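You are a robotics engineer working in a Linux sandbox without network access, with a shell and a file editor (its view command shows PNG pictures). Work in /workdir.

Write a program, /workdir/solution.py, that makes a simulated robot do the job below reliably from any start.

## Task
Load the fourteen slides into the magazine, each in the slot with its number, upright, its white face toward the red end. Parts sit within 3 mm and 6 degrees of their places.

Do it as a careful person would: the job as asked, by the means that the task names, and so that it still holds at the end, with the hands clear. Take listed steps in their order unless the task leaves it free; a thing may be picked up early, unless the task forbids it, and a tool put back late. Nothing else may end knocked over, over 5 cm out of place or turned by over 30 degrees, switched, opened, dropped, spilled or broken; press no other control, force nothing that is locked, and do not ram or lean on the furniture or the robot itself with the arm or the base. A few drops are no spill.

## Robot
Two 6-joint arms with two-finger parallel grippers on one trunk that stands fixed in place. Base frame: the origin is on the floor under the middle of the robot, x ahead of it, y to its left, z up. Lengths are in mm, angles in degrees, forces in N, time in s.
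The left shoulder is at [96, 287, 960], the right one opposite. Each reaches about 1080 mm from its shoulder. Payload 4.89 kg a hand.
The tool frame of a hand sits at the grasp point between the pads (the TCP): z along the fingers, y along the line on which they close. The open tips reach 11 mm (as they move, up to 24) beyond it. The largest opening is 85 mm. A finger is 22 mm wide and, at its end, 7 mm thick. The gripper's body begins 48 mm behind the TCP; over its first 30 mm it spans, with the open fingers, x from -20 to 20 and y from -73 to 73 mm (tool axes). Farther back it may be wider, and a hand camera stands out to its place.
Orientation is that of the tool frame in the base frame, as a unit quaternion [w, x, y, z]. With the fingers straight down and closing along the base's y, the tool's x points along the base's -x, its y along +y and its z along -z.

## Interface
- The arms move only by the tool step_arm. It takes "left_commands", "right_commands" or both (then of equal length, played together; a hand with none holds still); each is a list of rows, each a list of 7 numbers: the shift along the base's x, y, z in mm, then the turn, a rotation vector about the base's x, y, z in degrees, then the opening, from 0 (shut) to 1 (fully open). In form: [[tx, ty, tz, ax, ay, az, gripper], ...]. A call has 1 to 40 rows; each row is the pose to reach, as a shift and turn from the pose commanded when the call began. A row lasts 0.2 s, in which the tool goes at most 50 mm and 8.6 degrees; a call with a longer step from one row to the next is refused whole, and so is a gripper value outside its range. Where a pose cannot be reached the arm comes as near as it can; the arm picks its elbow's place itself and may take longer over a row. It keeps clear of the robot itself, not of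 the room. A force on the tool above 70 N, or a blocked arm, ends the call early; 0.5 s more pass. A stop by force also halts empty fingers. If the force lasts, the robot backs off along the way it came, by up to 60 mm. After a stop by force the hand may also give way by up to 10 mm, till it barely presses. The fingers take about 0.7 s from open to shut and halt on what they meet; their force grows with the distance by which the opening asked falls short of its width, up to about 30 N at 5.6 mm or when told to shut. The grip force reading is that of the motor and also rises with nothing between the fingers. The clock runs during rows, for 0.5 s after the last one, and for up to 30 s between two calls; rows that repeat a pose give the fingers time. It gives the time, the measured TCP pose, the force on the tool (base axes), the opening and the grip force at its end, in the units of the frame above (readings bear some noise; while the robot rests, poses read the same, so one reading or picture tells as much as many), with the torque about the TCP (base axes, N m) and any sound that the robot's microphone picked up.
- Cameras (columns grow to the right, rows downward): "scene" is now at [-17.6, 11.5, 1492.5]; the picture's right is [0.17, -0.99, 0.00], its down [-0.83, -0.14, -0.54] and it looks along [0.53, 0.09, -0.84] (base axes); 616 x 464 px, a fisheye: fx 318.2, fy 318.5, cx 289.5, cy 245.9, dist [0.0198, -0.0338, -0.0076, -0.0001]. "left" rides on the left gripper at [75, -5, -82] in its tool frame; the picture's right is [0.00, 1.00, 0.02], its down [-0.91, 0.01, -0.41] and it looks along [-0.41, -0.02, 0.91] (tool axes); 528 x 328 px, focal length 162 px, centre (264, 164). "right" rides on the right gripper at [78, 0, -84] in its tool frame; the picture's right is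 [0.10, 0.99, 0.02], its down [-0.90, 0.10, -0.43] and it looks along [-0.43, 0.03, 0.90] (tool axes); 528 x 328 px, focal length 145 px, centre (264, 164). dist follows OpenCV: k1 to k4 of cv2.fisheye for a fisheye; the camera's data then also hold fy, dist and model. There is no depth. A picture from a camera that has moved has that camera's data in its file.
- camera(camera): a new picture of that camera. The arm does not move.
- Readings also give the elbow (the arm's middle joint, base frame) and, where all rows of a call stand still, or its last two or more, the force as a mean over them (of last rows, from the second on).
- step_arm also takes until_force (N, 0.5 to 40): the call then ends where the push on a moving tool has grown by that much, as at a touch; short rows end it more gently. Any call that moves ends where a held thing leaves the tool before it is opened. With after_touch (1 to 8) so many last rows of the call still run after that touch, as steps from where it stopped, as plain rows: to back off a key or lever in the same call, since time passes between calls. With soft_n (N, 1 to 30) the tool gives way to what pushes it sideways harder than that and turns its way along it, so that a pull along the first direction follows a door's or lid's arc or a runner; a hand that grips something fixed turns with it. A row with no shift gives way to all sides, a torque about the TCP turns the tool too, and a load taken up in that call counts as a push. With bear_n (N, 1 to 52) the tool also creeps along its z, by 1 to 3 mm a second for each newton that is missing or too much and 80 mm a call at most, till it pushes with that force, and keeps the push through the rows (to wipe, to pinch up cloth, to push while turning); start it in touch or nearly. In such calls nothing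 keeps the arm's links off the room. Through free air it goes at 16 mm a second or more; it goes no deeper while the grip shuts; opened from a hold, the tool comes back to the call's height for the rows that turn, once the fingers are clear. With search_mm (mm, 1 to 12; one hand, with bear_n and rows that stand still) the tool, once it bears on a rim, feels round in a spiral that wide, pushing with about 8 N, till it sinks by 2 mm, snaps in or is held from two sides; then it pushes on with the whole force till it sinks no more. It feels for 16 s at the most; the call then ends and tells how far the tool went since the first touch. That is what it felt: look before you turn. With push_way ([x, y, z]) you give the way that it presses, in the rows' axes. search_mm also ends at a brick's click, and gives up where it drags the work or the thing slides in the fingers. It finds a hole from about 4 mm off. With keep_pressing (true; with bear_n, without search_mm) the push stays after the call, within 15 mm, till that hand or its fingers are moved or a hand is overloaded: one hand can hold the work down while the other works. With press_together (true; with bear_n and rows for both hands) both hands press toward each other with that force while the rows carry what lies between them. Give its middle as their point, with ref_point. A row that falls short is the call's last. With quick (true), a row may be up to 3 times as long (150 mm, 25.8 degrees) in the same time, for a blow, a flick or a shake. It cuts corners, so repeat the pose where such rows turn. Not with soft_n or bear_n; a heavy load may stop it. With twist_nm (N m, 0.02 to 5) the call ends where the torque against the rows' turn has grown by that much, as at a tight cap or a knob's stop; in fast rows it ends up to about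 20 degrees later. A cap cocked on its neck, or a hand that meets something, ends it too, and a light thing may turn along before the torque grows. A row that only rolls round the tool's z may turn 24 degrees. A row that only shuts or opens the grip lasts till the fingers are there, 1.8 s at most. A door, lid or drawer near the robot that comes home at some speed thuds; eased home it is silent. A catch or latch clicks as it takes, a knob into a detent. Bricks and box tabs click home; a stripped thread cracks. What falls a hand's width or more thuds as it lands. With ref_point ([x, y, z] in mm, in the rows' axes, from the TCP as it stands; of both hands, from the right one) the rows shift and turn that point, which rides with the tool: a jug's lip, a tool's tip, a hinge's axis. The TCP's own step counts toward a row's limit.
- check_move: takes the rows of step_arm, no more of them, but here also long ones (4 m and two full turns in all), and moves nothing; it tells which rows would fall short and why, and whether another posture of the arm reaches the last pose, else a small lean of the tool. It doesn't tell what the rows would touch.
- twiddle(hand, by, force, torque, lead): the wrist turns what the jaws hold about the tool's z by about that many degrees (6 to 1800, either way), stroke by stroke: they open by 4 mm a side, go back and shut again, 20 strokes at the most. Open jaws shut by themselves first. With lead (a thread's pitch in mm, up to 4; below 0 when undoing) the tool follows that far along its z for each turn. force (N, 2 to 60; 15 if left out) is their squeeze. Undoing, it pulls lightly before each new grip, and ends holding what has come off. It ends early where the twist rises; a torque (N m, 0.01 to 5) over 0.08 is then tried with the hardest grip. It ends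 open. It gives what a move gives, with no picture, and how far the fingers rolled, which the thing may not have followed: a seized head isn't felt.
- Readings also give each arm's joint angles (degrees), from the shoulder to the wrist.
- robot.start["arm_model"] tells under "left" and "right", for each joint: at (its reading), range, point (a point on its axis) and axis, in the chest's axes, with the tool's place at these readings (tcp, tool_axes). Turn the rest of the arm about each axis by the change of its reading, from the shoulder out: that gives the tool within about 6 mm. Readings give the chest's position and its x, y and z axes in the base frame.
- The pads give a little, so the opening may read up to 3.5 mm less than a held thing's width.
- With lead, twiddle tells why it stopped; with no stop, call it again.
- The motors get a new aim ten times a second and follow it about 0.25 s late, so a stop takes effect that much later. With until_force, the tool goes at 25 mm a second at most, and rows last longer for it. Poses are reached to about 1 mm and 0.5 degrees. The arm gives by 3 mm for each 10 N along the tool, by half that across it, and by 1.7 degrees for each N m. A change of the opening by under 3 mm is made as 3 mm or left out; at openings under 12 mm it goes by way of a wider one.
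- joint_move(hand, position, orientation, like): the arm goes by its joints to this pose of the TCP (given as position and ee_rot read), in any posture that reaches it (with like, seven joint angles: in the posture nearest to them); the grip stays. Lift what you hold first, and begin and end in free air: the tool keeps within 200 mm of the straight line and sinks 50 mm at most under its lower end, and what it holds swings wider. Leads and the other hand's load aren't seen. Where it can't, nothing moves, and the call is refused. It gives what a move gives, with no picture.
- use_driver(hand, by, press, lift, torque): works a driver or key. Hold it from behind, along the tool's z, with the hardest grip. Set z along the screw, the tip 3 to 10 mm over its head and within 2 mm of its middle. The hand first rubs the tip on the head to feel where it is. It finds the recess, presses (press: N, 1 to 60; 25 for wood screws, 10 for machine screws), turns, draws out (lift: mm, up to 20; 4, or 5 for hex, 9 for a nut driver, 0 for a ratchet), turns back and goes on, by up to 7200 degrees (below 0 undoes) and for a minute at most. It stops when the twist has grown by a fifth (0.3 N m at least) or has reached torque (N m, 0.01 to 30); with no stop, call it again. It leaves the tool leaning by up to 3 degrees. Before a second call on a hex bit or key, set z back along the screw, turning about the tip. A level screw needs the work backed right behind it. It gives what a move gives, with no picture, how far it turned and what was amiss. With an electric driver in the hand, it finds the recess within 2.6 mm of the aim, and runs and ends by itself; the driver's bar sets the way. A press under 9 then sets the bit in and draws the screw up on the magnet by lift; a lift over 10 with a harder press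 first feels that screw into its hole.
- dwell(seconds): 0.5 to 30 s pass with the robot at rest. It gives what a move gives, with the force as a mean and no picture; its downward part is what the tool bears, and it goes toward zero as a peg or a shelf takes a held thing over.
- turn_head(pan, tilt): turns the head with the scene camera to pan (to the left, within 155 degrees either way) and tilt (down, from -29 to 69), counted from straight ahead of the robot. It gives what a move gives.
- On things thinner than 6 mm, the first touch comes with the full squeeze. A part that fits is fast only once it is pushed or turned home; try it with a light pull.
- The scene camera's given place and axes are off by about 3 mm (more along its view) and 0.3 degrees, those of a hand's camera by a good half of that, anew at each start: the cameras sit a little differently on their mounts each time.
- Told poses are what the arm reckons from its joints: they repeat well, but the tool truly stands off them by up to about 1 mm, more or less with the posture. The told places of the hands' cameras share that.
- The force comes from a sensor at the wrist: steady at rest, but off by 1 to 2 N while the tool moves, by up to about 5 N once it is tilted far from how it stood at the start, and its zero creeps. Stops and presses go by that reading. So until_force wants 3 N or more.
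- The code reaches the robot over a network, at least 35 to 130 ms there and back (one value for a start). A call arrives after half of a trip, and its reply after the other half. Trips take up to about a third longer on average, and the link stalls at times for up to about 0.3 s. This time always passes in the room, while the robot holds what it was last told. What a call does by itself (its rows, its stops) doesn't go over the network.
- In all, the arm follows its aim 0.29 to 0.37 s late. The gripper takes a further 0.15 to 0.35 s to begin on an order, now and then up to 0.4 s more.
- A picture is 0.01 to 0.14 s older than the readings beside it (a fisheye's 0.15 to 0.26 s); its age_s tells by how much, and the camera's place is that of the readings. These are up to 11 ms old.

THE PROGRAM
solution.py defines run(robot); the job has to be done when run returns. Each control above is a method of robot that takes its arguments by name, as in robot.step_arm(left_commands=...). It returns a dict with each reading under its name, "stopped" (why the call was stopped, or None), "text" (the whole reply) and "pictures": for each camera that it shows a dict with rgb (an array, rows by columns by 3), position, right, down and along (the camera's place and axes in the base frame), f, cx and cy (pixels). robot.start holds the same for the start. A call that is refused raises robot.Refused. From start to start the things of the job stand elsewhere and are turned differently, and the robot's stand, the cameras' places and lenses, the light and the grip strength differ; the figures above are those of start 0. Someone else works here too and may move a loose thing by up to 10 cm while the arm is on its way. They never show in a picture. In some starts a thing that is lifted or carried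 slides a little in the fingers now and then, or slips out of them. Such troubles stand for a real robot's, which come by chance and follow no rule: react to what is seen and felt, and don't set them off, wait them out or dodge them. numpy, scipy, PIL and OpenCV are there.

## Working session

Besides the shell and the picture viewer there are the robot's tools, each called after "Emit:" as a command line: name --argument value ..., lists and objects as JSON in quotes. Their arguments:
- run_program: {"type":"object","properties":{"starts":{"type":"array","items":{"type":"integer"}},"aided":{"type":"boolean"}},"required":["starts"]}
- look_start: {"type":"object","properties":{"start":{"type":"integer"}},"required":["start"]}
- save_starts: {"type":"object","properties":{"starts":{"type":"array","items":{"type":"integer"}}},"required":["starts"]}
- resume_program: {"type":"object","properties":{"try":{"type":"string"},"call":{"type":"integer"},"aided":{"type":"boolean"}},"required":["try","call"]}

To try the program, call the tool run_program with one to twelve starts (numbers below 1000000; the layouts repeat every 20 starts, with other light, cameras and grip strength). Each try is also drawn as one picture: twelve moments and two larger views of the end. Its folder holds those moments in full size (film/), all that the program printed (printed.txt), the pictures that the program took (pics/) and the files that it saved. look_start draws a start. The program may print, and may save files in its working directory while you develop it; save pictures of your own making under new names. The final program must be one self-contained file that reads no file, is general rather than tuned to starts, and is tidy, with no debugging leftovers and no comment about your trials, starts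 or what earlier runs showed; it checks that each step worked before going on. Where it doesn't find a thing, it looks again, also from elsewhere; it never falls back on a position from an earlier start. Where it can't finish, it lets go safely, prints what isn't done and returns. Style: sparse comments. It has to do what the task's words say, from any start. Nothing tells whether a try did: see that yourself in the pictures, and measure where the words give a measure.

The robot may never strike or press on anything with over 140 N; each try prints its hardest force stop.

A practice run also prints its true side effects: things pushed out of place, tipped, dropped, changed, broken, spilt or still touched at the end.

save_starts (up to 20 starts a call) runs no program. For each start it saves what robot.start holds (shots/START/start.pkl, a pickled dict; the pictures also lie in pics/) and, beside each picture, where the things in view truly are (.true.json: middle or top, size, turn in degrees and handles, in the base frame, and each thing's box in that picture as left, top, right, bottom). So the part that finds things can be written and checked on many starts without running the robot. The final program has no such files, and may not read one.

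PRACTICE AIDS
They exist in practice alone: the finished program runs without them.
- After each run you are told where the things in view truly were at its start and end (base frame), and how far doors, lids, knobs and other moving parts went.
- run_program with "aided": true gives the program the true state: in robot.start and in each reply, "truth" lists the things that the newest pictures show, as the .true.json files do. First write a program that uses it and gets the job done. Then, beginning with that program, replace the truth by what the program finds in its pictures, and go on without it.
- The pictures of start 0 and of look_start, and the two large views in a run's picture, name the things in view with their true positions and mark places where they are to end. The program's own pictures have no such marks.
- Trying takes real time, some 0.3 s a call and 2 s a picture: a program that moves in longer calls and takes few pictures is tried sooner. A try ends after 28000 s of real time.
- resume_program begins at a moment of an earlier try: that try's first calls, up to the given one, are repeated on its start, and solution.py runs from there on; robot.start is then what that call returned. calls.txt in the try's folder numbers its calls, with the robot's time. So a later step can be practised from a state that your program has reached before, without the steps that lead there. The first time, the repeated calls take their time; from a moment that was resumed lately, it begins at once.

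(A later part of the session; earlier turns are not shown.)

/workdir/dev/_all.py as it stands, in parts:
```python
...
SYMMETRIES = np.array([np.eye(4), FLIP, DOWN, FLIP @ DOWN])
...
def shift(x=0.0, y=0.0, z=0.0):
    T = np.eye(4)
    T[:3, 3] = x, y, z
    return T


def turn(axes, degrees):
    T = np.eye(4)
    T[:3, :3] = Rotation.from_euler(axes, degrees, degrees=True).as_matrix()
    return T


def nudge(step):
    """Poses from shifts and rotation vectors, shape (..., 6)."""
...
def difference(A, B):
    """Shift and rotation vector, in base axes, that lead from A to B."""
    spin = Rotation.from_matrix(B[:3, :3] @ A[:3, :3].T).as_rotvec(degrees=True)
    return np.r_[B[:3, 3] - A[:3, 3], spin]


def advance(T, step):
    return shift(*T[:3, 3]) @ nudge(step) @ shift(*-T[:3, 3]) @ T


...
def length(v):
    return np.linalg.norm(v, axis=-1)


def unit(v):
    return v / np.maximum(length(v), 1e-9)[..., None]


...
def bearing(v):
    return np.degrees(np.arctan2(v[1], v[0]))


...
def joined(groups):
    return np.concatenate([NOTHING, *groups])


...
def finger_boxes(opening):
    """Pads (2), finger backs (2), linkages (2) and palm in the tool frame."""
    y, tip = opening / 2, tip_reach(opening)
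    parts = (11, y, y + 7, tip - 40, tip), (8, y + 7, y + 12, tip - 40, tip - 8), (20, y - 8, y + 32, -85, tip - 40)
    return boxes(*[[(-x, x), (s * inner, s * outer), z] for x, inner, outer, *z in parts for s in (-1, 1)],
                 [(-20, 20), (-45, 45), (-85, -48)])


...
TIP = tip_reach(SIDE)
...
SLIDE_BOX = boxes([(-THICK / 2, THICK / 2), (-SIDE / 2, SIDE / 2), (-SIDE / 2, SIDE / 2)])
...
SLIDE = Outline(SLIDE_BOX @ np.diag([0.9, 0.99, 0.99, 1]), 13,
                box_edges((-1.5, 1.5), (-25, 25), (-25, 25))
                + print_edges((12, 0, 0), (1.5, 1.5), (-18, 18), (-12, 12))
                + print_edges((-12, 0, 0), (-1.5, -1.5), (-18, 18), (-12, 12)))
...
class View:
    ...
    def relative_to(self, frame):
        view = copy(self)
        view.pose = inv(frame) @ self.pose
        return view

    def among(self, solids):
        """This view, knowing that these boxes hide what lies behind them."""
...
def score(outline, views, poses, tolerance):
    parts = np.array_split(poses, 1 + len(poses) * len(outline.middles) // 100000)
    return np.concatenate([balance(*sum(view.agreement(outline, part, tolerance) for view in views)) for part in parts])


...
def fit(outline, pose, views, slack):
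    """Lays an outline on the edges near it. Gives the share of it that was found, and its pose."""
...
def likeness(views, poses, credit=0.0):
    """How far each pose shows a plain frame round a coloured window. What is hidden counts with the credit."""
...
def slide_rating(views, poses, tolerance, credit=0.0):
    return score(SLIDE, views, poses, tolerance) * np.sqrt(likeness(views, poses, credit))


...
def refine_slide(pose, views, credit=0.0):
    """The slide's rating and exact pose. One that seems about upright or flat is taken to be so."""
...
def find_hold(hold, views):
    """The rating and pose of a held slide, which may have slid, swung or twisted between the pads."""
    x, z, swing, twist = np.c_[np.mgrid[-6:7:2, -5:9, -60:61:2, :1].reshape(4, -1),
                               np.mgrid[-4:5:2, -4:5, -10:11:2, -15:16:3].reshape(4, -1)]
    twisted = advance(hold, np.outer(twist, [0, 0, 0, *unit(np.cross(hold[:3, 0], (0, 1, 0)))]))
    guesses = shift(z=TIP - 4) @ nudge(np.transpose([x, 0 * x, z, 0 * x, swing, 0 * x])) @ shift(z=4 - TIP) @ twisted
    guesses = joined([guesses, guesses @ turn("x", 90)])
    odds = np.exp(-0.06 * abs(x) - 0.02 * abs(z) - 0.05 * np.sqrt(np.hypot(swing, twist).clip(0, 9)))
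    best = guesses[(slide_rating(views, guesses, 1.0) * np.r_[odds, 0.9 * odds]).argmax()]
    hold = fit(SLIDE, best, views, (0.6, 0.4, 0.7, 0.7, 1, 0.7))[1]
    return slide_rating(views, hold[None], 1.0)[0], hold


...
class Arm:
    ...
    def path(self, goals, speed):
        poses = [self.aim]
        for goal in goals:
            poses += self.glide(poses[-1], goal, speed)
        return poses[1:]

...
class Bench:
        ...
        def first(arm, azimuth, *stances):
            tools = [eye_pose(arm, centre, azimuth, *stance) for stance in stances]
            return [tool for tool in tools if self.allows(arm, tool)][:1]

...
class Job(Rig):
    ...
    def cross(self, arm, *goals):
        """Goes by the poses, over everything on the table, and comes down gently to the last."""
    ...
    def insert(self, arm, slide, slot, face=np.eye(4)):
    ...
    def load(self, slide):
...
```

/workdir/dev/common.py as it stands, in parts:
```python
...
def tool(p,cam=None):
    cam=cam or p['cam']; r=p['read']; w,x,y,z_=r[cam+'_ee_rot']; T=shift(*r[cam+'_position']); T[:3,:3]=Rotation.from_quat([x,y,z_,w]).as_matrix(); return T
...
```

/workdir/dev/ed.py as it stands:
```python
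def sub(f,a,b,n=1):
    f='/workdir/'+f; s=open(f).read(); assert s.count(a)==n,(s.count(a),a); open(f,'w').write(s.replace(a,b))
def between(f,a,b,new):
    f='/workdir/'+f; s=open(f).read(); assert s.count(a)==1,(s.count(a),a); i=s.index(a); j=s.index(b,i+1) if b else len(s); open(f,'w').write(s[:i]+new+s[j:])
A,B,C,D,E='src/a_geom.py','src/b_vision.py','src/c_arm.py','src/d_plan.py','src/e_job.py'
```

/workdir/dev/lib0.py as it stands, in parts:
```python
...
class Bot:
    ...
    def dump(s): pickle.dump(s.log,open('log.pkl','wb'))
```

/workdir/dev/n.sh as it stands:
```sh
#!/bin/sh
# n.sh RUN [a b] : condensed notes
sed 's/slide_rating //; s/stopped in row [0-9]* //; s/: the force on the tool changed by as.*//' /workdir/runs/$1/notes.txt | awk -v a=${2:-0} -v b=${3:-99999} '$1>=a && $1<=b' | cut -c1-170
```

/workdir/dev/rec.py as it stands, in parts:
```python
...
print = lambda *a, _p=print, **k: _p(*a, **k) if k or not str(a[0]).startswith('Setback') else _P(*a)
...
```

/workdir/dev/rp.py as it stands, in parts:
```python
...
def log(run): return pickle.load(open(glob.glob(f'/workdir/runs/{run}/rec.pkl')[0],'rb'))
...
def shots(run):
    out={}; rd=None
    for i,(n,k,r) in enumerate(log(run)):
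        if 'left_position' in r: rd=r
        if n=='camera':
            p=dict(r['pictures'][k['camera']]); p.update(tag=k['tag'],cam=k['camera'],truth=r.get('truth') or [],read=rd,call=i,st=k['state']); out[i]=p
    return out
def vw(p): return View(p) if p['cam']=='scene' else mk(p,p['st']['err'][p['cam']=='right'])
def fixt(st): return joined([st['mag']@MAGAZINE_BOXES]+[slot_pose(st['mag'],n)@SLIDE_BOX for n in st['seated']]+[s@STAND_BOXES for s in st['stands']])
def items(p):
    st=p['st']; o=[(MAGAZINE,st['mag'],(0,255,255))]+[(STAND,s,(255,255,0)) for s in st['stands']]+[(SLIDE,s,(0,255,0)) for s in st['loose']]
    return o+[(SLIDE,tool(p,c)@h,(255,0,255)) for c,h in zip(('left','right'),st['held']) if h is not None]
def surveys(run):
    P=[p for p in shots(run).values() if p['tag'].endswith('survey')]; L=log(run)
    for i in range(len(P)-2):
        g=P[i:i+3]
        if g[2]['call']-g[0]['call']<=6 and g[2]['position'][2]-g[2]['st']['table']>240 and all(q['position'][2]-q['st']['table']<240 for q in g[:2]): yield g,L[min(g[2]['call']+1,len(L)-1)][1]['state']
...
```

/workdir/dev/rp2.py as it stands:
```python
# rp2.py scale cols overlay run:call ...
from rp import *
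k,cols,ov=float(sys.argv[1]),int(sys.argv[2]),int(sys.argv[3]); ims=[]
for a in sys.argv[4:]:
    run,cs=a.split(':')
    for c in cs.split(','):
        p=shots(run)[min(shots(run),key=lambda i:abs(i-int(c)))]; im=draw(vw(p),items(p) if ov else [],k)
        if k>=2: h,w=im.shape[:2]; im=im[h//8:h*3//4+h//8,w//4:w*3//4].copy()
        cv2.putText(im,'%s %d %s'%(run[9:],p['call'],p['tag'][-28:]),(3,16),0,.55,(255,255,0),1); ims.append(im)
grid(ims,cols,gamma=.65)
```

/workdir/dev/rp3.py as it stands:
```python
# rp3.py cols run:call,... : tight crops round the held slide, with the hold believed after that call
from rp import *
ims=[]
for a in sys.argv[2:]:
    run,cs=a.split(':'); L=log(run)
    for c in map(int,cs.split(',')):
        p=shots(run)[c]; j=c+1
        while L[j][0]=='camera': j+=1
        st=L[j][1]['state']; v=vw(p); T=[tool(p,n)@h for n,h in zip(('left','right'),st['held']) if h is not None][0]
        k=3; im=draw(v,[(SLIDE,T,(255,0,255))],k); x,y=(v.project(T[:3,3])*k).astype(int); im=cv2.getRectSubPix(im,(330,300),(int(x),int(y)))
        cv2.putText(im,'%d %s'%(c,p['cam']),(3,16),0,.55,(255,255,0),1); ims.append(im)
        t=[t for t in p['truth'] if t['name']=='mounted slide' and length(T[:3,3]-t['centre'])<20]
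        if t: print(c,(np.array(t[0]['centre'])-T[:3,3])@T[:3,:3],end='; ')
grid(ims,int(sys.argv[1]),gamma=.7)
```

View /workdir/m1.png

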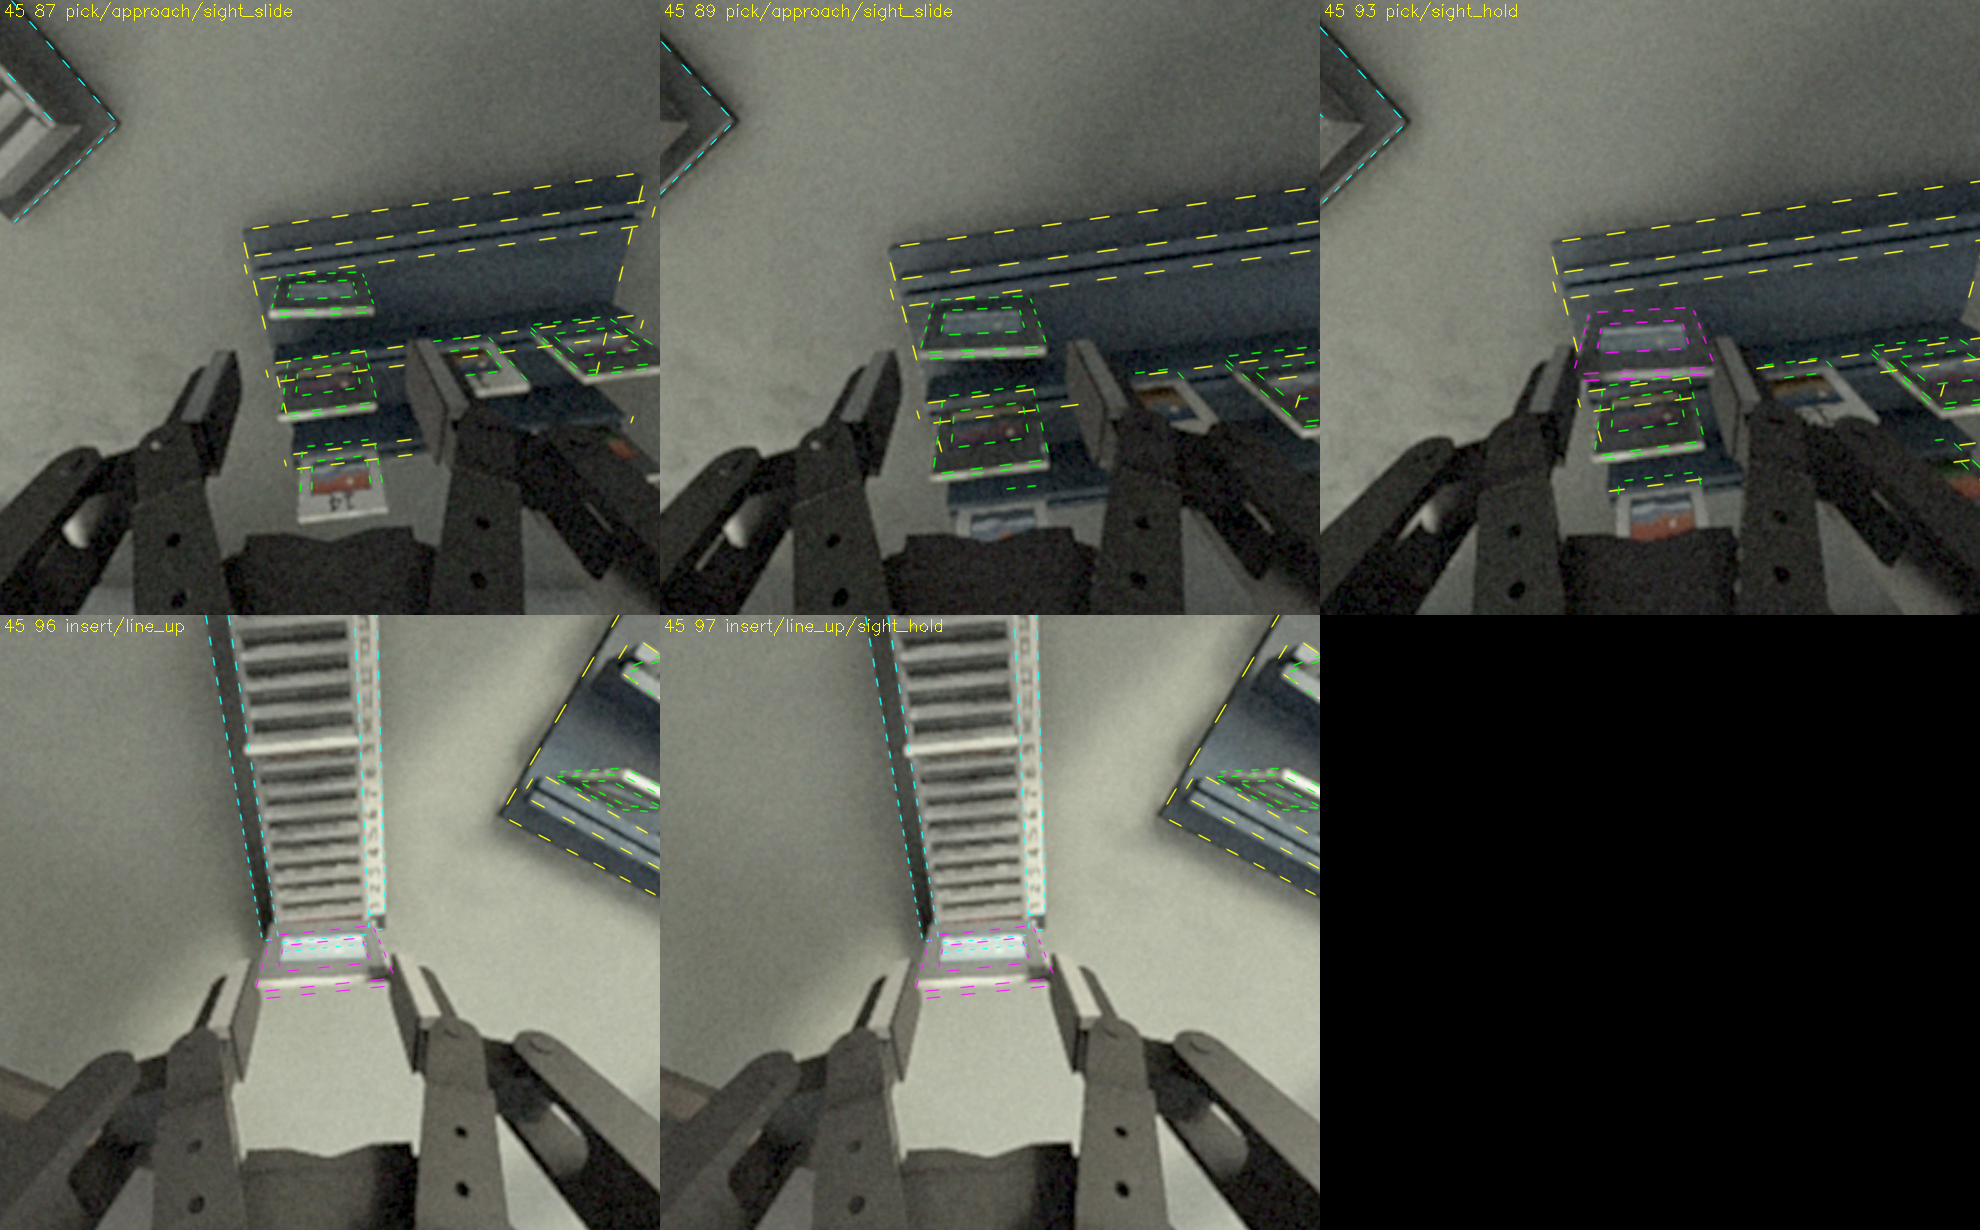

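```bash
cd /workdir/dev && cat > t53.py <<'EOF'
from rp import *
# compare find_hold from last belief / from the hold as gripped, against truth (centre & yaw) at line_up
for run in sys.argv[1:]:
    L=log(run); S=shots(run); first={}; print(run)
    for i,(n,k,r) in enumerate(L):
        if not i or not k['state']: continue
        st=k['state']
        for a in (0,1):
            if st['held'][a] is None: first.pop(a,None)
            else: first.setdefault(a,st['held'][a])
        if n=='camera' and k['tag'].endswith('line_up/sight_hold'):
            p=S[i]; a=int(p['cam']=='right'); T=tool(p); h=st['held'][a]
            h0=min(first[a]@SYMMETRIES,key=lambda q:length(difference(q,h)))
            t=[t for t in p['truth'] if t['name']=='mounted slide' and length((T@h)[:3,3]-t['centre'])<20]
            if not t: continue
            v=[vw(p).among(joined([fixt(st)]+[s@SLIDE_BOX for s in st['loose']])).relative_to(T)]
            o=[]
            for q in (h,h0):
                ra,f=find_hold(q,v); W=T@f
                e=(np.array(t[0]['centre'])-W[:3,3])@W[:3,:3]; y=(bearing(W[:3,1])-t[0]['yaw']+90)%180-90
                o.append('%.2f e%s y%+.1f'%(ra,e.round(1),y))
            print('  ',i,' | '.join(o),difference(h0,h).round(1))
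EOF
time python t53.py 020_start45 020_start49 020_start28 017_start3
```

```text
020_start45
   70 0.75 e[-0.2  0.8  1.1] y-0.1 | 0.77 e[-0.1  0.7  1.1] y-0.1 [ 0.2 -0.1 -0.1  0.   0.3  0. ]
   97 0.67 e[-1.4  0.1 -1.3] y+2.9 | 0.76 e[-0.8  0.3 -0.6] y+0.1 [-1.6  0.1  0.7  0.2 -3.5 -3.1]
020_start49
   76 0.74 e[-0.1 -0.  -0.9] y+0.6 | 0.74 e[-0.2  0.  -1. ] y+0.6 [ 0.2  0.1  0.1 -0.4  0.3  0.1]
   102 0.72 e[-0.4  0.1  0. ] y+0.4 | 0.71 e[-0.5  0.2  0.1] y+0.5 [-0.   0.3 -0.1 -0.1  0.3  0.1]
   123 0.88 e[-0.6 -0.5  1.1] y-0.2 | 0.88 e[-0.2 -0.6  0.5] y-0.2 [ 0.2 -0.1 -0.   0.1  0.1 -0.1]
   150 0.75 e[-0.7 -0.6 -1. ] y+0.5 | 0.75 e[-0.7 -0.7 -1. ] y+0.4 [ 0.2  0.2  0.1  0.1 -0.3 -0.2]
   176 0.73 e[ 0.1 -0.4  0.5] y+0.1 | 0.73 e[ 0.1 -0.4  0.4] y+0.1 [ 0.3  0.   0.2 -0.2 -0.   0.1]
   197 0.79 e[ 0.1  0.2 -0.5] y+0.7 | 0.79 e[ 0.2  0.1 -0.6] y+0.7 [-0.1 -0.1  0.8 -0.1  0.1  0.1]
   224 0.62 e[-0.2 -0.1 -0.3] y+0.1 | 0.67 e[-0.4  0.1 -0.5] y+0.2 [-0.2 -0.3 -0.3  0.  -0.1  0.1]
   246 0.56 e[-0.3  0.1  0. ] y-0.5 | 0.56 e[-0.2  0.2 -0. ] y-0.5 [ 0.   0.2 -0.1  0.1  0.2 -0.1]
   289 0.56 e[ 0.3  0.4 -1.5] y-0.2 | 0.56 e[ 0.2  0.5 -1.4] y-0.3 [-0.1  0.1 -1.1  0.2  0.  -0.1]
   310 0.41 e[ 0.  -0.3  2.6] y+0.4 | 0.52 e[ 0.1 -0.7  0.2] y-5.2 [ 0.1  0.3  0.2 -0.2  0.1 -0.1]
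   357 0.60 e[-0.2  0.1  0.1] y+0.0 | 0.60 e[-0.2  0.1  0.1] y+0.1 [ 0.   0.1 -0.1 -0.1  0.2  0. ]
   384 0.71 e[ 0.2 -1.1 -0.2] y-0.1 | 0.71 e[ 0.1 -1.  -0.2] y-0.4 [ 0.  -0.1 -1.   0.  -0.4 -0.2]
   436 0.70 e[-0.8  0.  -0.4] y+0.1 | 0.70 e[-0.9 -0.  -0.3] y+0.1 [-0.1 -0.2  0.   0.2  0.3 -0.1]
   478 0.77 e[-0.9  0.1  0.5] y-0.4 | 0.77 e[-1.1  0.2  0.7] y-0.5 [-0.   0.3 -0.2 -0.1  0.6 -0.2]
020_start28
   105 0.86 e[-0.1 -0.7  2.4] y+0.9 | 0.80 e[-0.4 -0.3  3. ] y+0.9 [-0.1  0.4 -0.2 -0.   0.4  0. ]
   126 0.84 e[-0.1 -0.   1.4] y+0.4 | 0.83 e[-0.   0.2  1.3] y+0.5 [-0.   0.5 -0.3 -0.1  0.3  0. ]
   153 0.80 e[-0.7 -0.6  0.4] y+0.4 | 0.79 e[-0.7 -0.6  0.3] y+0.3 [-0.1  0.2 -0.1  0.1  0.1 -0.1]
   174 0.86 e[ 0.1 -0.4  1.3] y+0.9 | 0.85 e[ 0.1 -0.2  1.3] y+0.9 [-0.   0.7  0.1 -0.  -0.1 -0.2]
   202 0.82 e[-0.1 -0.8  1.7] y+0.8 | 0.83 e[-0.1 -0.7  1.7] y+0.8 [ 0.2  0.2  0.1 -0.   0.6 -0.1]
   223 0.75 e[-0.2 -0.8  1.6] y+0.0 | 0.74 e[-0.3 -0.6  1.6] y-0.1 [-0.1  0.3 -0.1 -0.1  0.  -0.1]
   245 0.73 e[0.7 0.3 0.5] y+0.3 | 0.75 e[ 1.5  0.3 -0.1] y+0.3 [ 0.5  0.  -0.6  0.   0.5  0. ]
   266 0.69 e[ 1.  -0.2 -0.4] y-0.2 | 0.70 e[ 0.9 -0.1 -0.4] y-0.2 [-0.   0.2 -0.  -0.1 -0.  -0. ]
   287 0.80 e[1.6 0.2 0.2] y+0.4 | 0.80 e[1.6 0.2 0. ] y+0.4 [-0.  -0.  -0.2 -0.1 -0.3 -0. ]
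   331 0.75 e[0.6 0.4 1.6] y-0.4 | 0.75 e[0.6 0.4 1.6] y-0.4 [-0.3 -0.  -0.2  0.  -0.1 -0.1]
   352 0.67 e[ 1.7  0.3 -0.9] y-0.2 | 0.67 e[ 2.   0.3 -1.3] y-0.3 [-0.   0.1  0.2  0.1  0.1 -0. ]
   494 0.73 e[ 0.4 -1.   0.2] y+0.6 | 0.69 e[-0.  -0.8  0.8] y+0.5 [-0.4  0.4  0.6  0.3  0.1 -0.3]
   577 0.73 e[ 1.2 -0.2  0.1] y+0.1 | 0.74 e[ 1.4 -0.4 -0.1] y-0.0 [ 0.3 -0.4 -0.3 -0.1  0.4 -0.1]
   635 0.76 e[ 1.2 -0.4  0.4] y+0.7 | 0.76 e[ 1.4 -0.4 -0.1] y+0.6 [-0.  -0.  -0.7 -0.1 -0.1 -0.2]
017_start3
   62 0.79 e[-0.8  0.3  0.5] y+0.0 | 0.77 e[-0.7  0.2  0.3] y+0.1 [ 0.  -0.  -0.3  0.1  0.3  0. ]
   83 0.82 e[ 0.3 -0.2  0.5] y-0.2 | 0.82 e[-0.  -0.2  1.2] y-0.2 [ 0.  -0.2  0.  -0.   0.  -0. ]
   108 0.82 e[-0.3 -0.3 -0.1] y-0.1 | 0.82 e[-0.3 -0.2 -0.1] y-0.1 [ 0.   0.2  0.  -0.  -0.1  0. ]
   129 0.84 e[-0.6  0.4  0.5] y-0.1 | 0.82 e[-0.6  0.4  0.4] y-0.0 [ 0.1 -0.1 -0.1  0.   0.2  0. ]
   150 0.83 e[-0.3  0.4  0.3] y-0.2 | 0.84 e[-0.2  0.4  0.1] y-0.2 [ 0.2 -0.1 -0.1  0.1  0.4  0. ]
   177 0.77 e[-0.2  0.4 -0.2] y-0.0 | 0.74 e[-0.1 -0.  -0. ] y-0.1 [-0.4  0.4 -0.1  0.  -0.6 -0.1]
   202 0.87 e[-0.6 -0.3  1. ] y+0.8 | 0.87 e[-0.5 -0.3  0.9] y+0.8 [-0.2  0.  -0.2  0.  -0.1  0.1]
   228 0.64 e[ 0.6 -0.5 -0. ] y+0.1 | 0.64 e[ 0.7 -0.5 -0.1] y+0.1 [ 0.   0.1 -0.2 -0.   0.  -0. ]
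   301 0.57 e[-0.2  0.2  0.2] y+0.2 | 0.56 e[-0.2  0.3  0.2] y+0.2 [ 0.1  0.3 -0.1  0.   0.2 -0.1]
   326 0.68 e[ 0.4  0.2 -0.6] y+0.1 | 0.69 e[ 0.5  0.3 -0.8] y+0.1 [ 0.   0.2 -0.3 -0.1  0.3  0.1]
   347 0.51 e[-0.3  0.6  0.1] y-0.1 | 0.53 e[ 0.2  0.6 -0.5] y-0.1 [ 0.2 -0.  -0.1  0.1  0.1  0. ]
   401 0.69 e[-0.5  0.5 -0.3] y-0.5 | 0.72 e[-0.3  0.   0.1] y-0.6 [-0.4  0.3  0.3  0.1  0.  -0.1]
   422 0.52 e[0.2 0.2 0.4] y-0.2 | 0.52 e[0.2 0.1 0.4] y-0.2 [ 0.  -0.1 -0.  -0.   0.2  0.1]
   463 0.85 e[ 0.6  0.7 -0.8] y-0.1 | 0.84 e[ 0.7  0.7 -0.9] y-0.2 [-0.2  0.  -0.3  0.1 -0.  -0.1]
real	0m28.125s
user	0m27.723s
sys	0m0.704s
```

```bash
cd /workdir/dev && cat > mkholds.py <<'EOF'
from rp import *
eps=[]
for run in sys.argv[1:]:
    L=log(run); S=shots(run); cur={}
    for i,(n,k,r) in enumerate(L):
        if not i or not k['state']: continue
        st=k['state']
        for a in (0,1):
            if st['held'][a] is None: cur.pop(a,None)
            elif a not in cur: cur[a]=dict(run=run,h0=st['held'][a],looks=[]); eps.append(cur[a])
        if n=='camera' and k['tag'].endswith('sight_hold') and not (L[i-1][0]=='camera' and L[i-1][1]['tag']==k['tag']):
            P=[S[i]]+([S[i+1]] if i+1 in S and S[i+1]['tag']==k['tag'] else [])
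            p=P[0]; a=int(p['cam']=='right'); T=tool(p); h=st['held'][a]
            t=[t for q in P for t in q['truth'] if t['name']=='mounted slide' and length((T@h)[:3,3]-t['centre'])<30]
            t=min(t,key=lambda t:length((T@h)[:3,3]-t['centre'])) if t else None
            hid=joined([fixt(st)]+[s@SLIDE_BOX for s in st['loose']]+[tool(p,c)@finger_boxes(p['read'][c+'_width']) for c in ('left','right')])
            P=[{k:v for k,v in q.items() if k!='truth'} for q in P]
            for q in P: q['read']={k:v for k,v in q['read'].items() if k not in('text','pictures','truth')}
            cur[a]['looks'].append(dict(call=i,P=P,T=T,t=t,hid=hid,tag=k['tag']))
    shots.cache_clear(); log.cache_clear(); del L,S
pickle.dump(eps,open('holds.pkl','wb')); print(len(eps),sum(len(e['looks']) for e in eps))
EOF
python mkholds.py 013_start2 013_start41 014_start25 017_start20 017_start3 017_start40 017_start8 019_start42 019_start60 020_start28 020_start45 020_start46 020_start49 014_start20; ls -la holds.pkl; python rp3.py 4 020_start49:306,310 020_start45:93,97
```

```text
232 457
-rw-r--r-- 1 agent agent 272553137 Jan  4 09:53 holds.pkl
306 [ 0.35 -0.39  0.21]; 310 [ 0.02 -0.3   2.6 ]; 93 [-1.71 -0.78 -1.38]; 97 [-1.45  0.06 -1.35]; 
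```

View /workdir/m1.png

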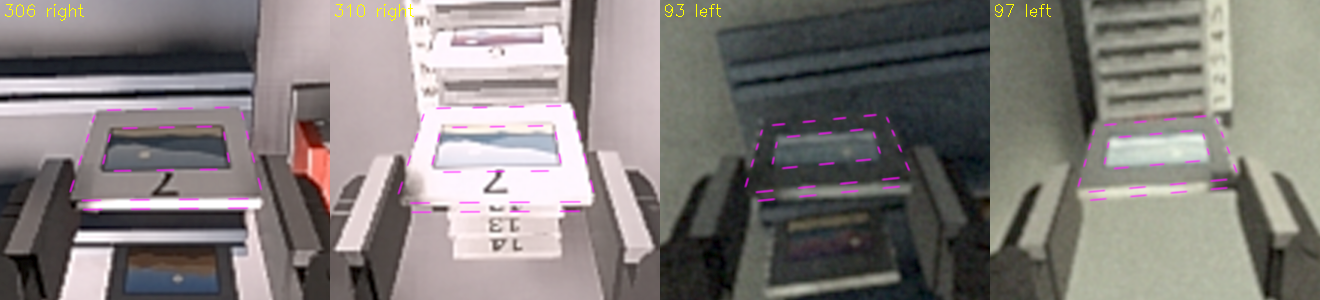

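```bash
cd /workdir/dev && cat > t54.py <<'EOF'
from rp import *
eps=pickle.load(open('holds.pkl','rb'))
def fh(hold,views,tw=0.75,top=5):
    x, z, swing, twist = np.c_[np.mgrid[-6:7:2, -5:9, -60:61:2, :1].reshape(4, -1),
                               np.mgrid[-4:5:2, -4:5, -10:11:2, -15:16:3].reshape(4, -1)]
    twisted = advance(hold, np.outer(twist, [0, 0, 0, *unit(np.cross(hold[:3, 0], (0, 1, 0)))]))
    guesses = shift(z=TIP - 4) @ nudge(np.transpose([x, 0 * x, z, 0 * x, swing, 0 * x])) @ shift(z=4 - TIP) @ twisted
    guesses = joined([guesses, guesses @ turn("x", 90)])
    odds = np.exp(-0.06 * abs(x) - 0.02 * abs(z) - 0.05 * np.sqrt(abs(swing).clip(0, 9)))*np.where(twist,tw,1)
    odds=np.r_[odds, 0.9 * odds]
    best=np.argsort(-slide_rating(views, guesses, 1.0) * odds)[:top]
    holds=np.array([fit(SLIDE, guesses[k], views, (0.6, 0.4, 0.7, 0.7, 1, 0.7))[1] for k in best])
    r=slide_rating(views,holds,1.0); k=(r*odds[best]).argmax()
    return r[k],holds[k]
V={'old':find_hold,'t75_1':partial(fh,top=1),'t75_6':partial(fh,top=6)}
part=int(sys.argv[1]); res=[]
for e in eps[part::2]:
    H={n:e['h0'] for n in V}
    for l in e['looks']:
        v=[vw(p).among(l['hid']).relative_to(l['T']) for p in l['P']]; row={}
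        for n,f in V.items():
            r,h=f(H[n],v)
            if r>.3: H[n]=h
            if l['t']:
                W=l['T']@H[n]; t=l['t']; er=(np.array(t['centre'])-W[:3,3])@W[:3,:3]
                y=(bearing(W[:3,0])-t['yaw'])%180-90 if abs(W[2,0])<.2 else 0
                row[n]=(r,*er,y)
        if row: res.append((e['run'],l['call'],l['tag'][-25:],row))
pickle.dump(res,open(f'/tmp/r{part}.pkl','wb'))
EOF
(python t54.py 0 & python t54.py 1; wait); cat > t55.py <<'EOF'
import pickle,numpy as np
np.set_printoptions(suppress=True,precision=1,linewidth=170)
R=sorted(pickle.load(open('/tmp/r0.pkl','rb'))+pickle.load(open('/tmp/r1.pkl','rb')),key=lambda r:r[:2])
for n in R[0][3]:
    A=np.array([r[3][n] for r in R]); print(n,len(A),np.median(abs(A),0).round(2).tolist(),np.percentile(abs(A),95,axis=0),(abs(A[:,1:]).max(1)>2.5).sum())
for r in R:
    if max(abs(np.array(v[1:])).max() for v in r[3].values())>2.7: print(*r[:3],*['%.2f%s'%(v[0],np.array(v[1:])) for v in r[3].values()])
EOF
python t55.py
```

```text
old 457 [0.8, 0.42, 0.38, 0.46, 0.25] [0.9 1.4 1.1 1.5 0.8] 10
t75_1 457 [0.8, 0.42, 0.38, 0.46, 0.24] [0.9 1.4 1.1 1.5 0.7] 8
t75_6 457 [0.8, 0.38, 0.38, 0.46, 0.25] [0.9 1.3 1.1 1.5 0.8] 7
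013_start41 199 identify/sight_hold 0.69[ 0.1  1.9 -0.5 89.2] 0.69[ 0.1  1.9 -0.5 89.2] 0.69[ 0.1  1.9 -0.5 89.2]
013_start41 370 identify/sight_hold 0.84[-0.3 -0.1  0.   0.5] 0.84[-0.3 -0.1  0.   0.5] 0.85[-1.3 -0.1  3.6  0.7]
017_start40 359 hand_over/sight_hold 0.40[ 0.9 -3.1  0.6  0. ] 0.40[ 0.9 -3.1  0.6  0. ] 0.38[-2.1 -1.2  0.5  0. ]
017_start40 419 pick/sight_hold 0.90[ 1.   0.4 -2.2 -0.6] 0.90[ 1.   0.4 -2.2 -0.6] 0.89[ 1.3  0.4 -2.9 -0.6]
020_start28 389 pick/sight_hold 0.76[ 1.5 -1.  -0.8 85.3] 0.76[ 1.5 -1.  -0.8 85.3] 0.76[ 1.5 -1.  -0.8 85.3]
020_start28 418 pick/sight_hold 0.73[ 2.8 -1.8  0.2 84.2] 0.73[ 2.8 -1.8  0.2 84.2] 0.73[ 2.8 -1.8  0.2 84.2]
020_start28 518 pick/sight_hold 0.83[ 3.4 -2.5 -0.5 80.7] 0.83[ 3.4 -2.5 -0.5 80.7] 0.81[ 2.2 -0.7 -0.4 80.7]
020_start45 93 pick/sight_hold 0.41[-1.7 -0.8 -1.4  3.3] 0.50[-0.4 -0.5 -0.5  0.2] 0.50[-0.4 -0.5 -0.5  0.2]
020_start45 97 insert/line_up/sight_hold 0.67[-1.4  0.1 -1.3  2.9] 0.75[-1.1  0.4 -1.3  0.2] 0.74[-0.8  0.5 -0.6  0.2]
```

```bash
cd /workdir && cat > /tmp/e.py <<'EOF'
import sys; sys.path.insert(0,'/workdir/dev')
from ed import *
sub(B,'''    odds = np.exp(-0.06 * abs(x) - 0.02 * abs(z) - 0.05 * np.sqrt(np.hypot(swing, twist).clip(0, 9)))
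''','''    odds = np.exp(-0.06 * abs(x) - 0.02 * abs(z) - 0.05 * np.sqrt(abs(swing).clip(0, 9)) - 0.3 * (twist != 0))
''')
EOF
python /tmp/e.py; dev/n.sh 020_start28 374 620 | grep -v 'fit mag\|track' ; cd dev; python rp2.py 2 4 1 020_start28:376,378,380,389,395,397,399,418,424,431,441,443
```

```text
374 DROP [ 895. -152.  161.] n[ 1. -0.  0.] z[ 0. -0. -1.] mag [ 222. -173.  161.]
374 TROUBLE load injected drop
374 Setback: injected drop
380 find_slides [ 895. -152.]: 0.64[ 797. -196.   15.] n[ 0.2 -0.1 -1. ] z[1.  0.  0.2] 0.52[ 895. -217.   58.] n[-1.  0. -0.] z[-0. -1.  0.] 
380 plan_pick right [ 0.   0.  31.7 90.   0.   0. ] 62.0 slide [ 895. -217.   58.] n[-1.  0. -0.] z[-0. -1.  0.] 
383 sight 0.80 
385 sight 0.83 
389 find_hold 0.76 d[-0.2 -0.1 -0.8 -0.1 -0.2 -0. ] n=1 
389 TROUBLE plan_show the slide cannot be shown to the other hand
389 TROUBLE load the slide cannot be shown to the other hand
389 Setback: the slide cannot be shown to the other hand
392 STOP let_go/feel/_dropping (right hand)
399 find_slides [665. -65.]: 0.46 
402 read_band 9 0.97 0.88 
402 inspect [9] seated 11 loose 3 
404 sight 0.56 
406 sight 0.53 
408 sight 0.41 
410 sight 0.35 
410 plan_pick right [ 0.   0.  36.5  0.   0.   0. ] 62.0 slide [664. -65.  25.] n[-1.  0.  0.] z[-0.  0. -1.] 
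412 sight 0.63 
414 sight 0.51 
418 find_hold 0.73 d[-0.7  0.2  0.2 90.  -1.1  0.2] n=1 
418 plan_show [664. -65. 135.] n[-0.3  0.7  0.6] z[ 0.9 -0.   0.5] [ 73.9 -30.8  -0.4  33.8 108.4  -7. ] 
424 find_hold 0.66 d[ 1.2  0.2 -0.7 -0.2  1.  -2.6] n=2 
424 read_band 7 0.63 0.47 
426 plan_show [664. -65. 135.] n[0.3 0.7 0.6] z[-0.9  0.3  0.1] [  65.3   44.3   -5.4 -111.4   76.4   87.4] 
432 find_hold 0.71 d[ 0.7 -0.8 -0.2  0.1 -0.6  5.4] n=2 
434 TROUBLE load a slide's number cannot be read
434 Setback: a slide's number cannot be read
438 STOP let_go/feel/_dropping (right hand)
445 find_slides [665. -65.]: 0.43 
445 plan_pick left [ 0.   0.  20.3  0.  90.   0. ] 62.0 slide [774. 282.  13.] n[-0.4 -0.   0.9] z[ 0.1 -1.   0. ] 
448 sight 0.94 
448 read_band 12 0.96 0.87 
450 sight 0.88 
450 read_band 12 0.94 0.81 
451 STOP pick/feel/_dropping (left hand)
453 TROUBLE load the left hand did not get hold of the slide
453 Setback: the left hand did not get hold of the slide
460 find_slides [764. 281.]: 0.90[777. 283.  13.] n[-0.4 -0.   0.9] z[ 0.1 -1.   0. ] 
460 plan_pick right [ 0.   0.  20.3  0.  90.   0. ] 62.0 slide [ 797. -196.   15.] n[-0.2  0.1  1. ] z[-1.  -0.  -0.2] 
463 sight 0.72 
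465 sight 0.69 
469 find_hold 0.44 d[-0.  -0.1 -0.9  0.1 -4.6 -0.1] n=1 
469 plan_show [585. -45. 135.] n[-0.2  0.7 -0.7] z[0.9 0.4 0.2] [ 67.4  56.  -14.4 -74.1  72.3 -64.9] 
474 find_hold 0.63 d[-1.3 -0.1  1.3  0.1 -4.   0. ] n=2 
474 read_band 5 0.97 0.89 
476 plan_handover [585. -45.  85.] n[ 0.1  0.8 -0.6] z[ 0.1 -0.7 -0.7] [ 0.   0.  36.5  0.   0.   0. ] 
483 find_hold 0.60 d[ 0.1  0.1 -0.2  0.1 -0.2  0.1] n=2 
483 read_band 5 0.97 0.94 
489 find_hold 0.81 d[-0.4  0.4  0.6  0.3  0.1 -0.3] n=2 
489 read_band 5 0.95 0.87 
494 find_hold 0.73 d[-0.   0.4 -1.  -0.   0.1 -0.1] n=1 
494 read_band 5 0.96 0.88 
501 read_band 5 0.96 0.90 
501 load DONE 12 t=900 
504 sight 0.58 
506 sight 0.53 
508 sight 0.39 
510 sight 0.40 
510 plan_pick right [ 0.   0.  36.5  0.   0.   0. ] 62.0 slide [663. -66.  25.] n[-1.  0. -0.] z[ 0. -0. -1.] 
512 sight 0.58 
514 sight 0.48 
518 find_hold 0.83 d[-2.  -0.1  3.  90.1  0.  -0.6] n=1 
518 plan_show [664. -65. 135.] n[-0.3  0.7  0.6] z[ 0.9 -0.   0.5] [ 73.9 -30.8  -0.4  33.8 108.4  -7. ] 
524 find_hold 0.66 d[ 2.1  0.  -2.2 -0.3  0.1  0.1] n=2 
526 plan_show [664. -65. 135.] n[0.3 0.7 0.6] z[-0.9  0.3  0.1] [  65.3   44.3   -5.4 -111.4   76.4   87.4] 
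532 find_hold 0.71 d[ 0.4 -0.8 -0.4  0.1 -0.9 -0.2] n=2 
534 TROUBLE load a slide's number cannot be read
534 Setback: a slide's number cannot be read
538 STOP let_go/feel/_dropping (right hand)
545 find_slides [664. -64.]: 0.94[636. -65.   2.] n[0. 0. 1.] z[ 0. -1.  0.] 
548 read_band 8 0.96 0.93 
551 read_band 9 0.99 0.93 
551 inspect [8, 9] seated 12 loose 2 
551 plan_pick right [ 0.   0.  20.3  0.  90.   0. ] 62.0 slide [636. -65.   2.] n[0. 0. 1.] z[ 0. -1.  0.] 
553 sight 0.95 
553 read_band 10 0.96 0.89 
555 sight 0.78 
555 read_band 10 0.96 0.83 
556 STOP pick/feel/_dropping (right hand)
560 find_hold 0.41 d[-0.1 -0.2  0.1  0.1  0.2  0.2] n=1 
560 read_band 10 0.96 0.80 
560 plan_handover [664. -65.  85.] n[-0.1 -0.7  0.7] z[ 0.1 -0.7 -0.7] [ 0.   0.  36.5  0.   0.   0. ] 
566 find_hold 0.66 d[-0.5  0.4  1.6  0.1 -0.8 -0.2] n=2 
566 read_band 10 0.96 0.78 
566 read_band 10 0.98 0.81 
572 find_hold 0.90 d[ 0.3 -0.4 -0.3 -0.1  0.4 -0.1] n=2 
572 read_band 10 0.97 0.78 
572 read_band 10 0.96 0.87 
577 find_hold 0.73 d[-0.1  0.7 -0.1  0.   0.1 -0.4] n=1 
577 read_band 10 0.94 0.76 
584 read_band 10 0.97 0.78 
584 load DONE 13 t=1076 
584 plan_pick left [  6.9   0.   19.5  80.9  46.7 -46.7] 62.0 slide [777. 283.  13.] n[-0.4 -0.   0.9] z[ 0.1 -1.   0. ] 
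586 sight 0.91 
586 read_band 12 0.97 0.85 
588 sight 0.89 
588 read_band 12 0.97 0.82 
592 find_hold 0.80 d[-0.   0.7 -0.5 -0.2 -0.   0.2] n=1 
592 read_band 12 0.95 0.78 
592 TROUBLE plan_handover no handover brings the slide upright
592 TROUBLE load no handover brings the slide upright
592 Setback: no handover brings the slide upright
595 STOP let_go/feel/_dropping (left hand)
603 find_slides [663. -65.]: 0.91[659. -65.   2.] n[0. 0. 1.] z[-0. -1.  0.] 
606 read_band 8 0.97 0.93 
609 read_band 9 0.98 0.93 
609 inspect [8, 9] seated 13 loose 1 
609 plan_pick right [ 0.   0.  20.3  0.  90.   0. ] 62.0 slide [659. -65.   2.] n[0. 0. 1.] z[-0. -1.  0.] 
611 sight 0.96 
611 read_band 12 0.98 0.90 
613 sight 0.80 
613 read_band 12 0.95 0.84 
614 STOP pick/feel/_dropping (right hand)
618 find_hold 0.43 d[-0.3 -0.2 -0.2  0.1  0.  -0.1] n=1 
618 read_band 12 0.97 0.85 
618 plan_handover [664. -65.  85.] n[-0.1 -0.7  0.7] z[ 0.1 -0.7 -0.7] [ 0.   0.  36.5  0.   0.   0. ] 
```

View /workdir/m1.png

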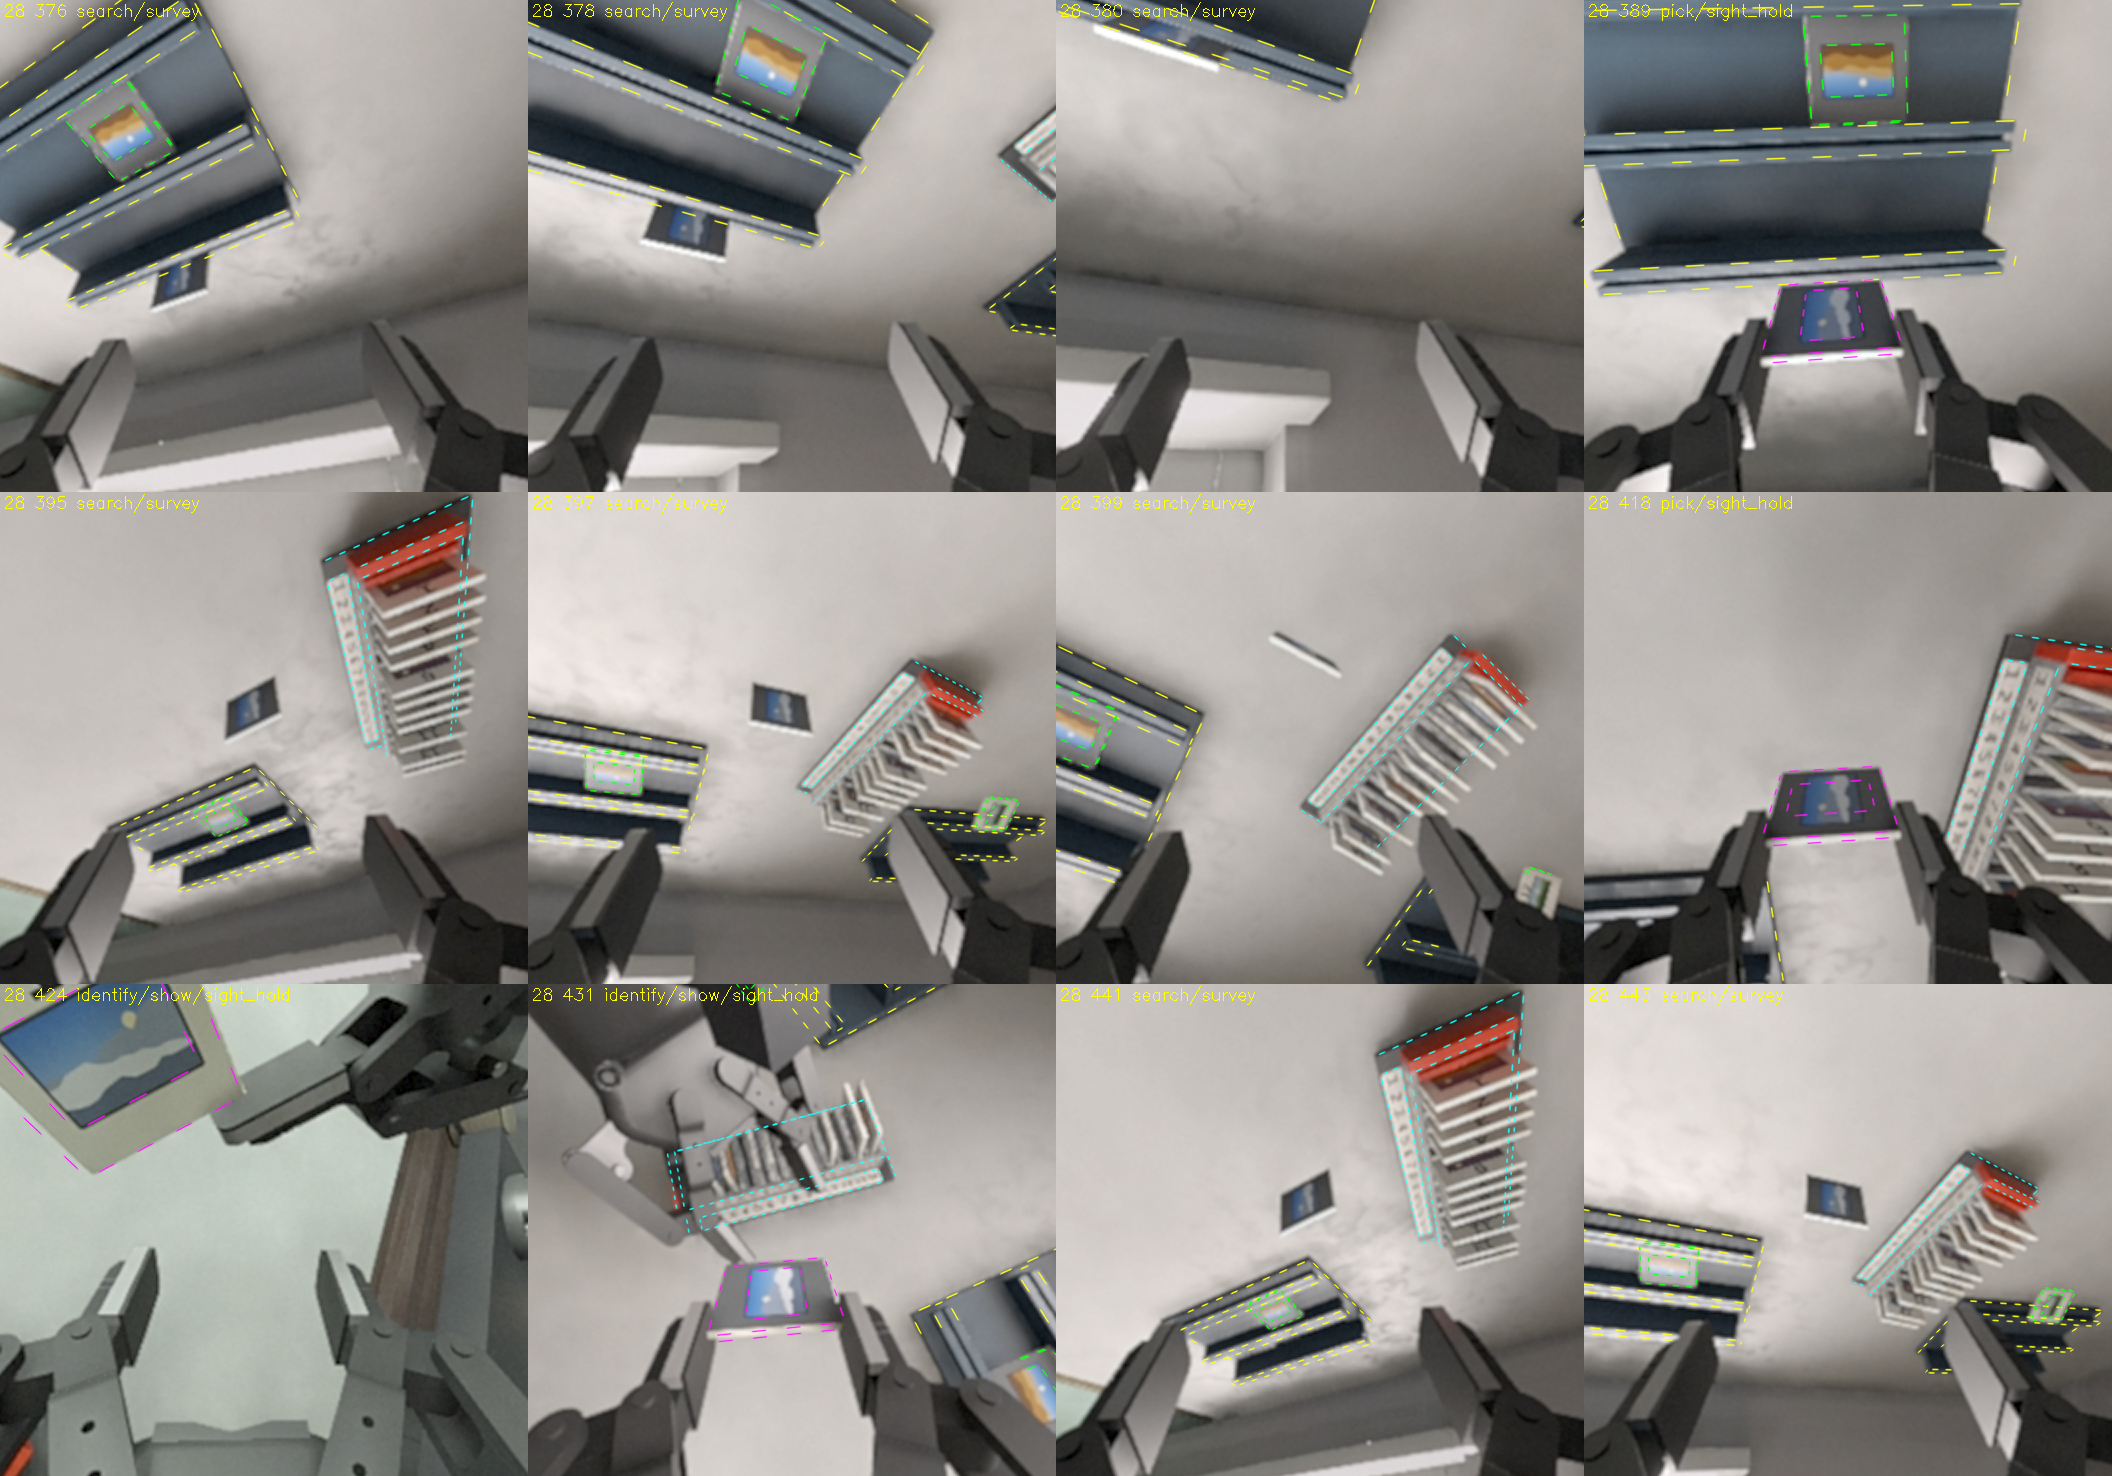

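```bash
cd /workdir/dev && cat > t56.py <<'EOF'
from rp import *
for g,st in surveys('020_start28'):
    if g[2]['call'] not in (399,445): continue
    v=[vw(p).among(fixt(st)) for p in g]
    p=[s for s in st['loose'] if s[0,3]<700][0]
    for q in (0,90):
        r,f=refine_slide(p@turn('x',q),v); print(q,r,f[:3,3],score(SLIDE,v,f[None],1.),likeness(v,f[None]))
EOF
python t56.py
```

```text
0 0.4428261469406384 [663.71 -65.52 774.51] [0.64] [0.39]
90 0.3522110636405787 [663.42 -64.43 775.82] [0.74] [0.18]
0 0.43548427459335265 [663.92 -64.71 771.93] [0.6] [0.42]
90 0.4288280030991976 [663.84 -64.62 775.24] [0.73] [0.27]
```

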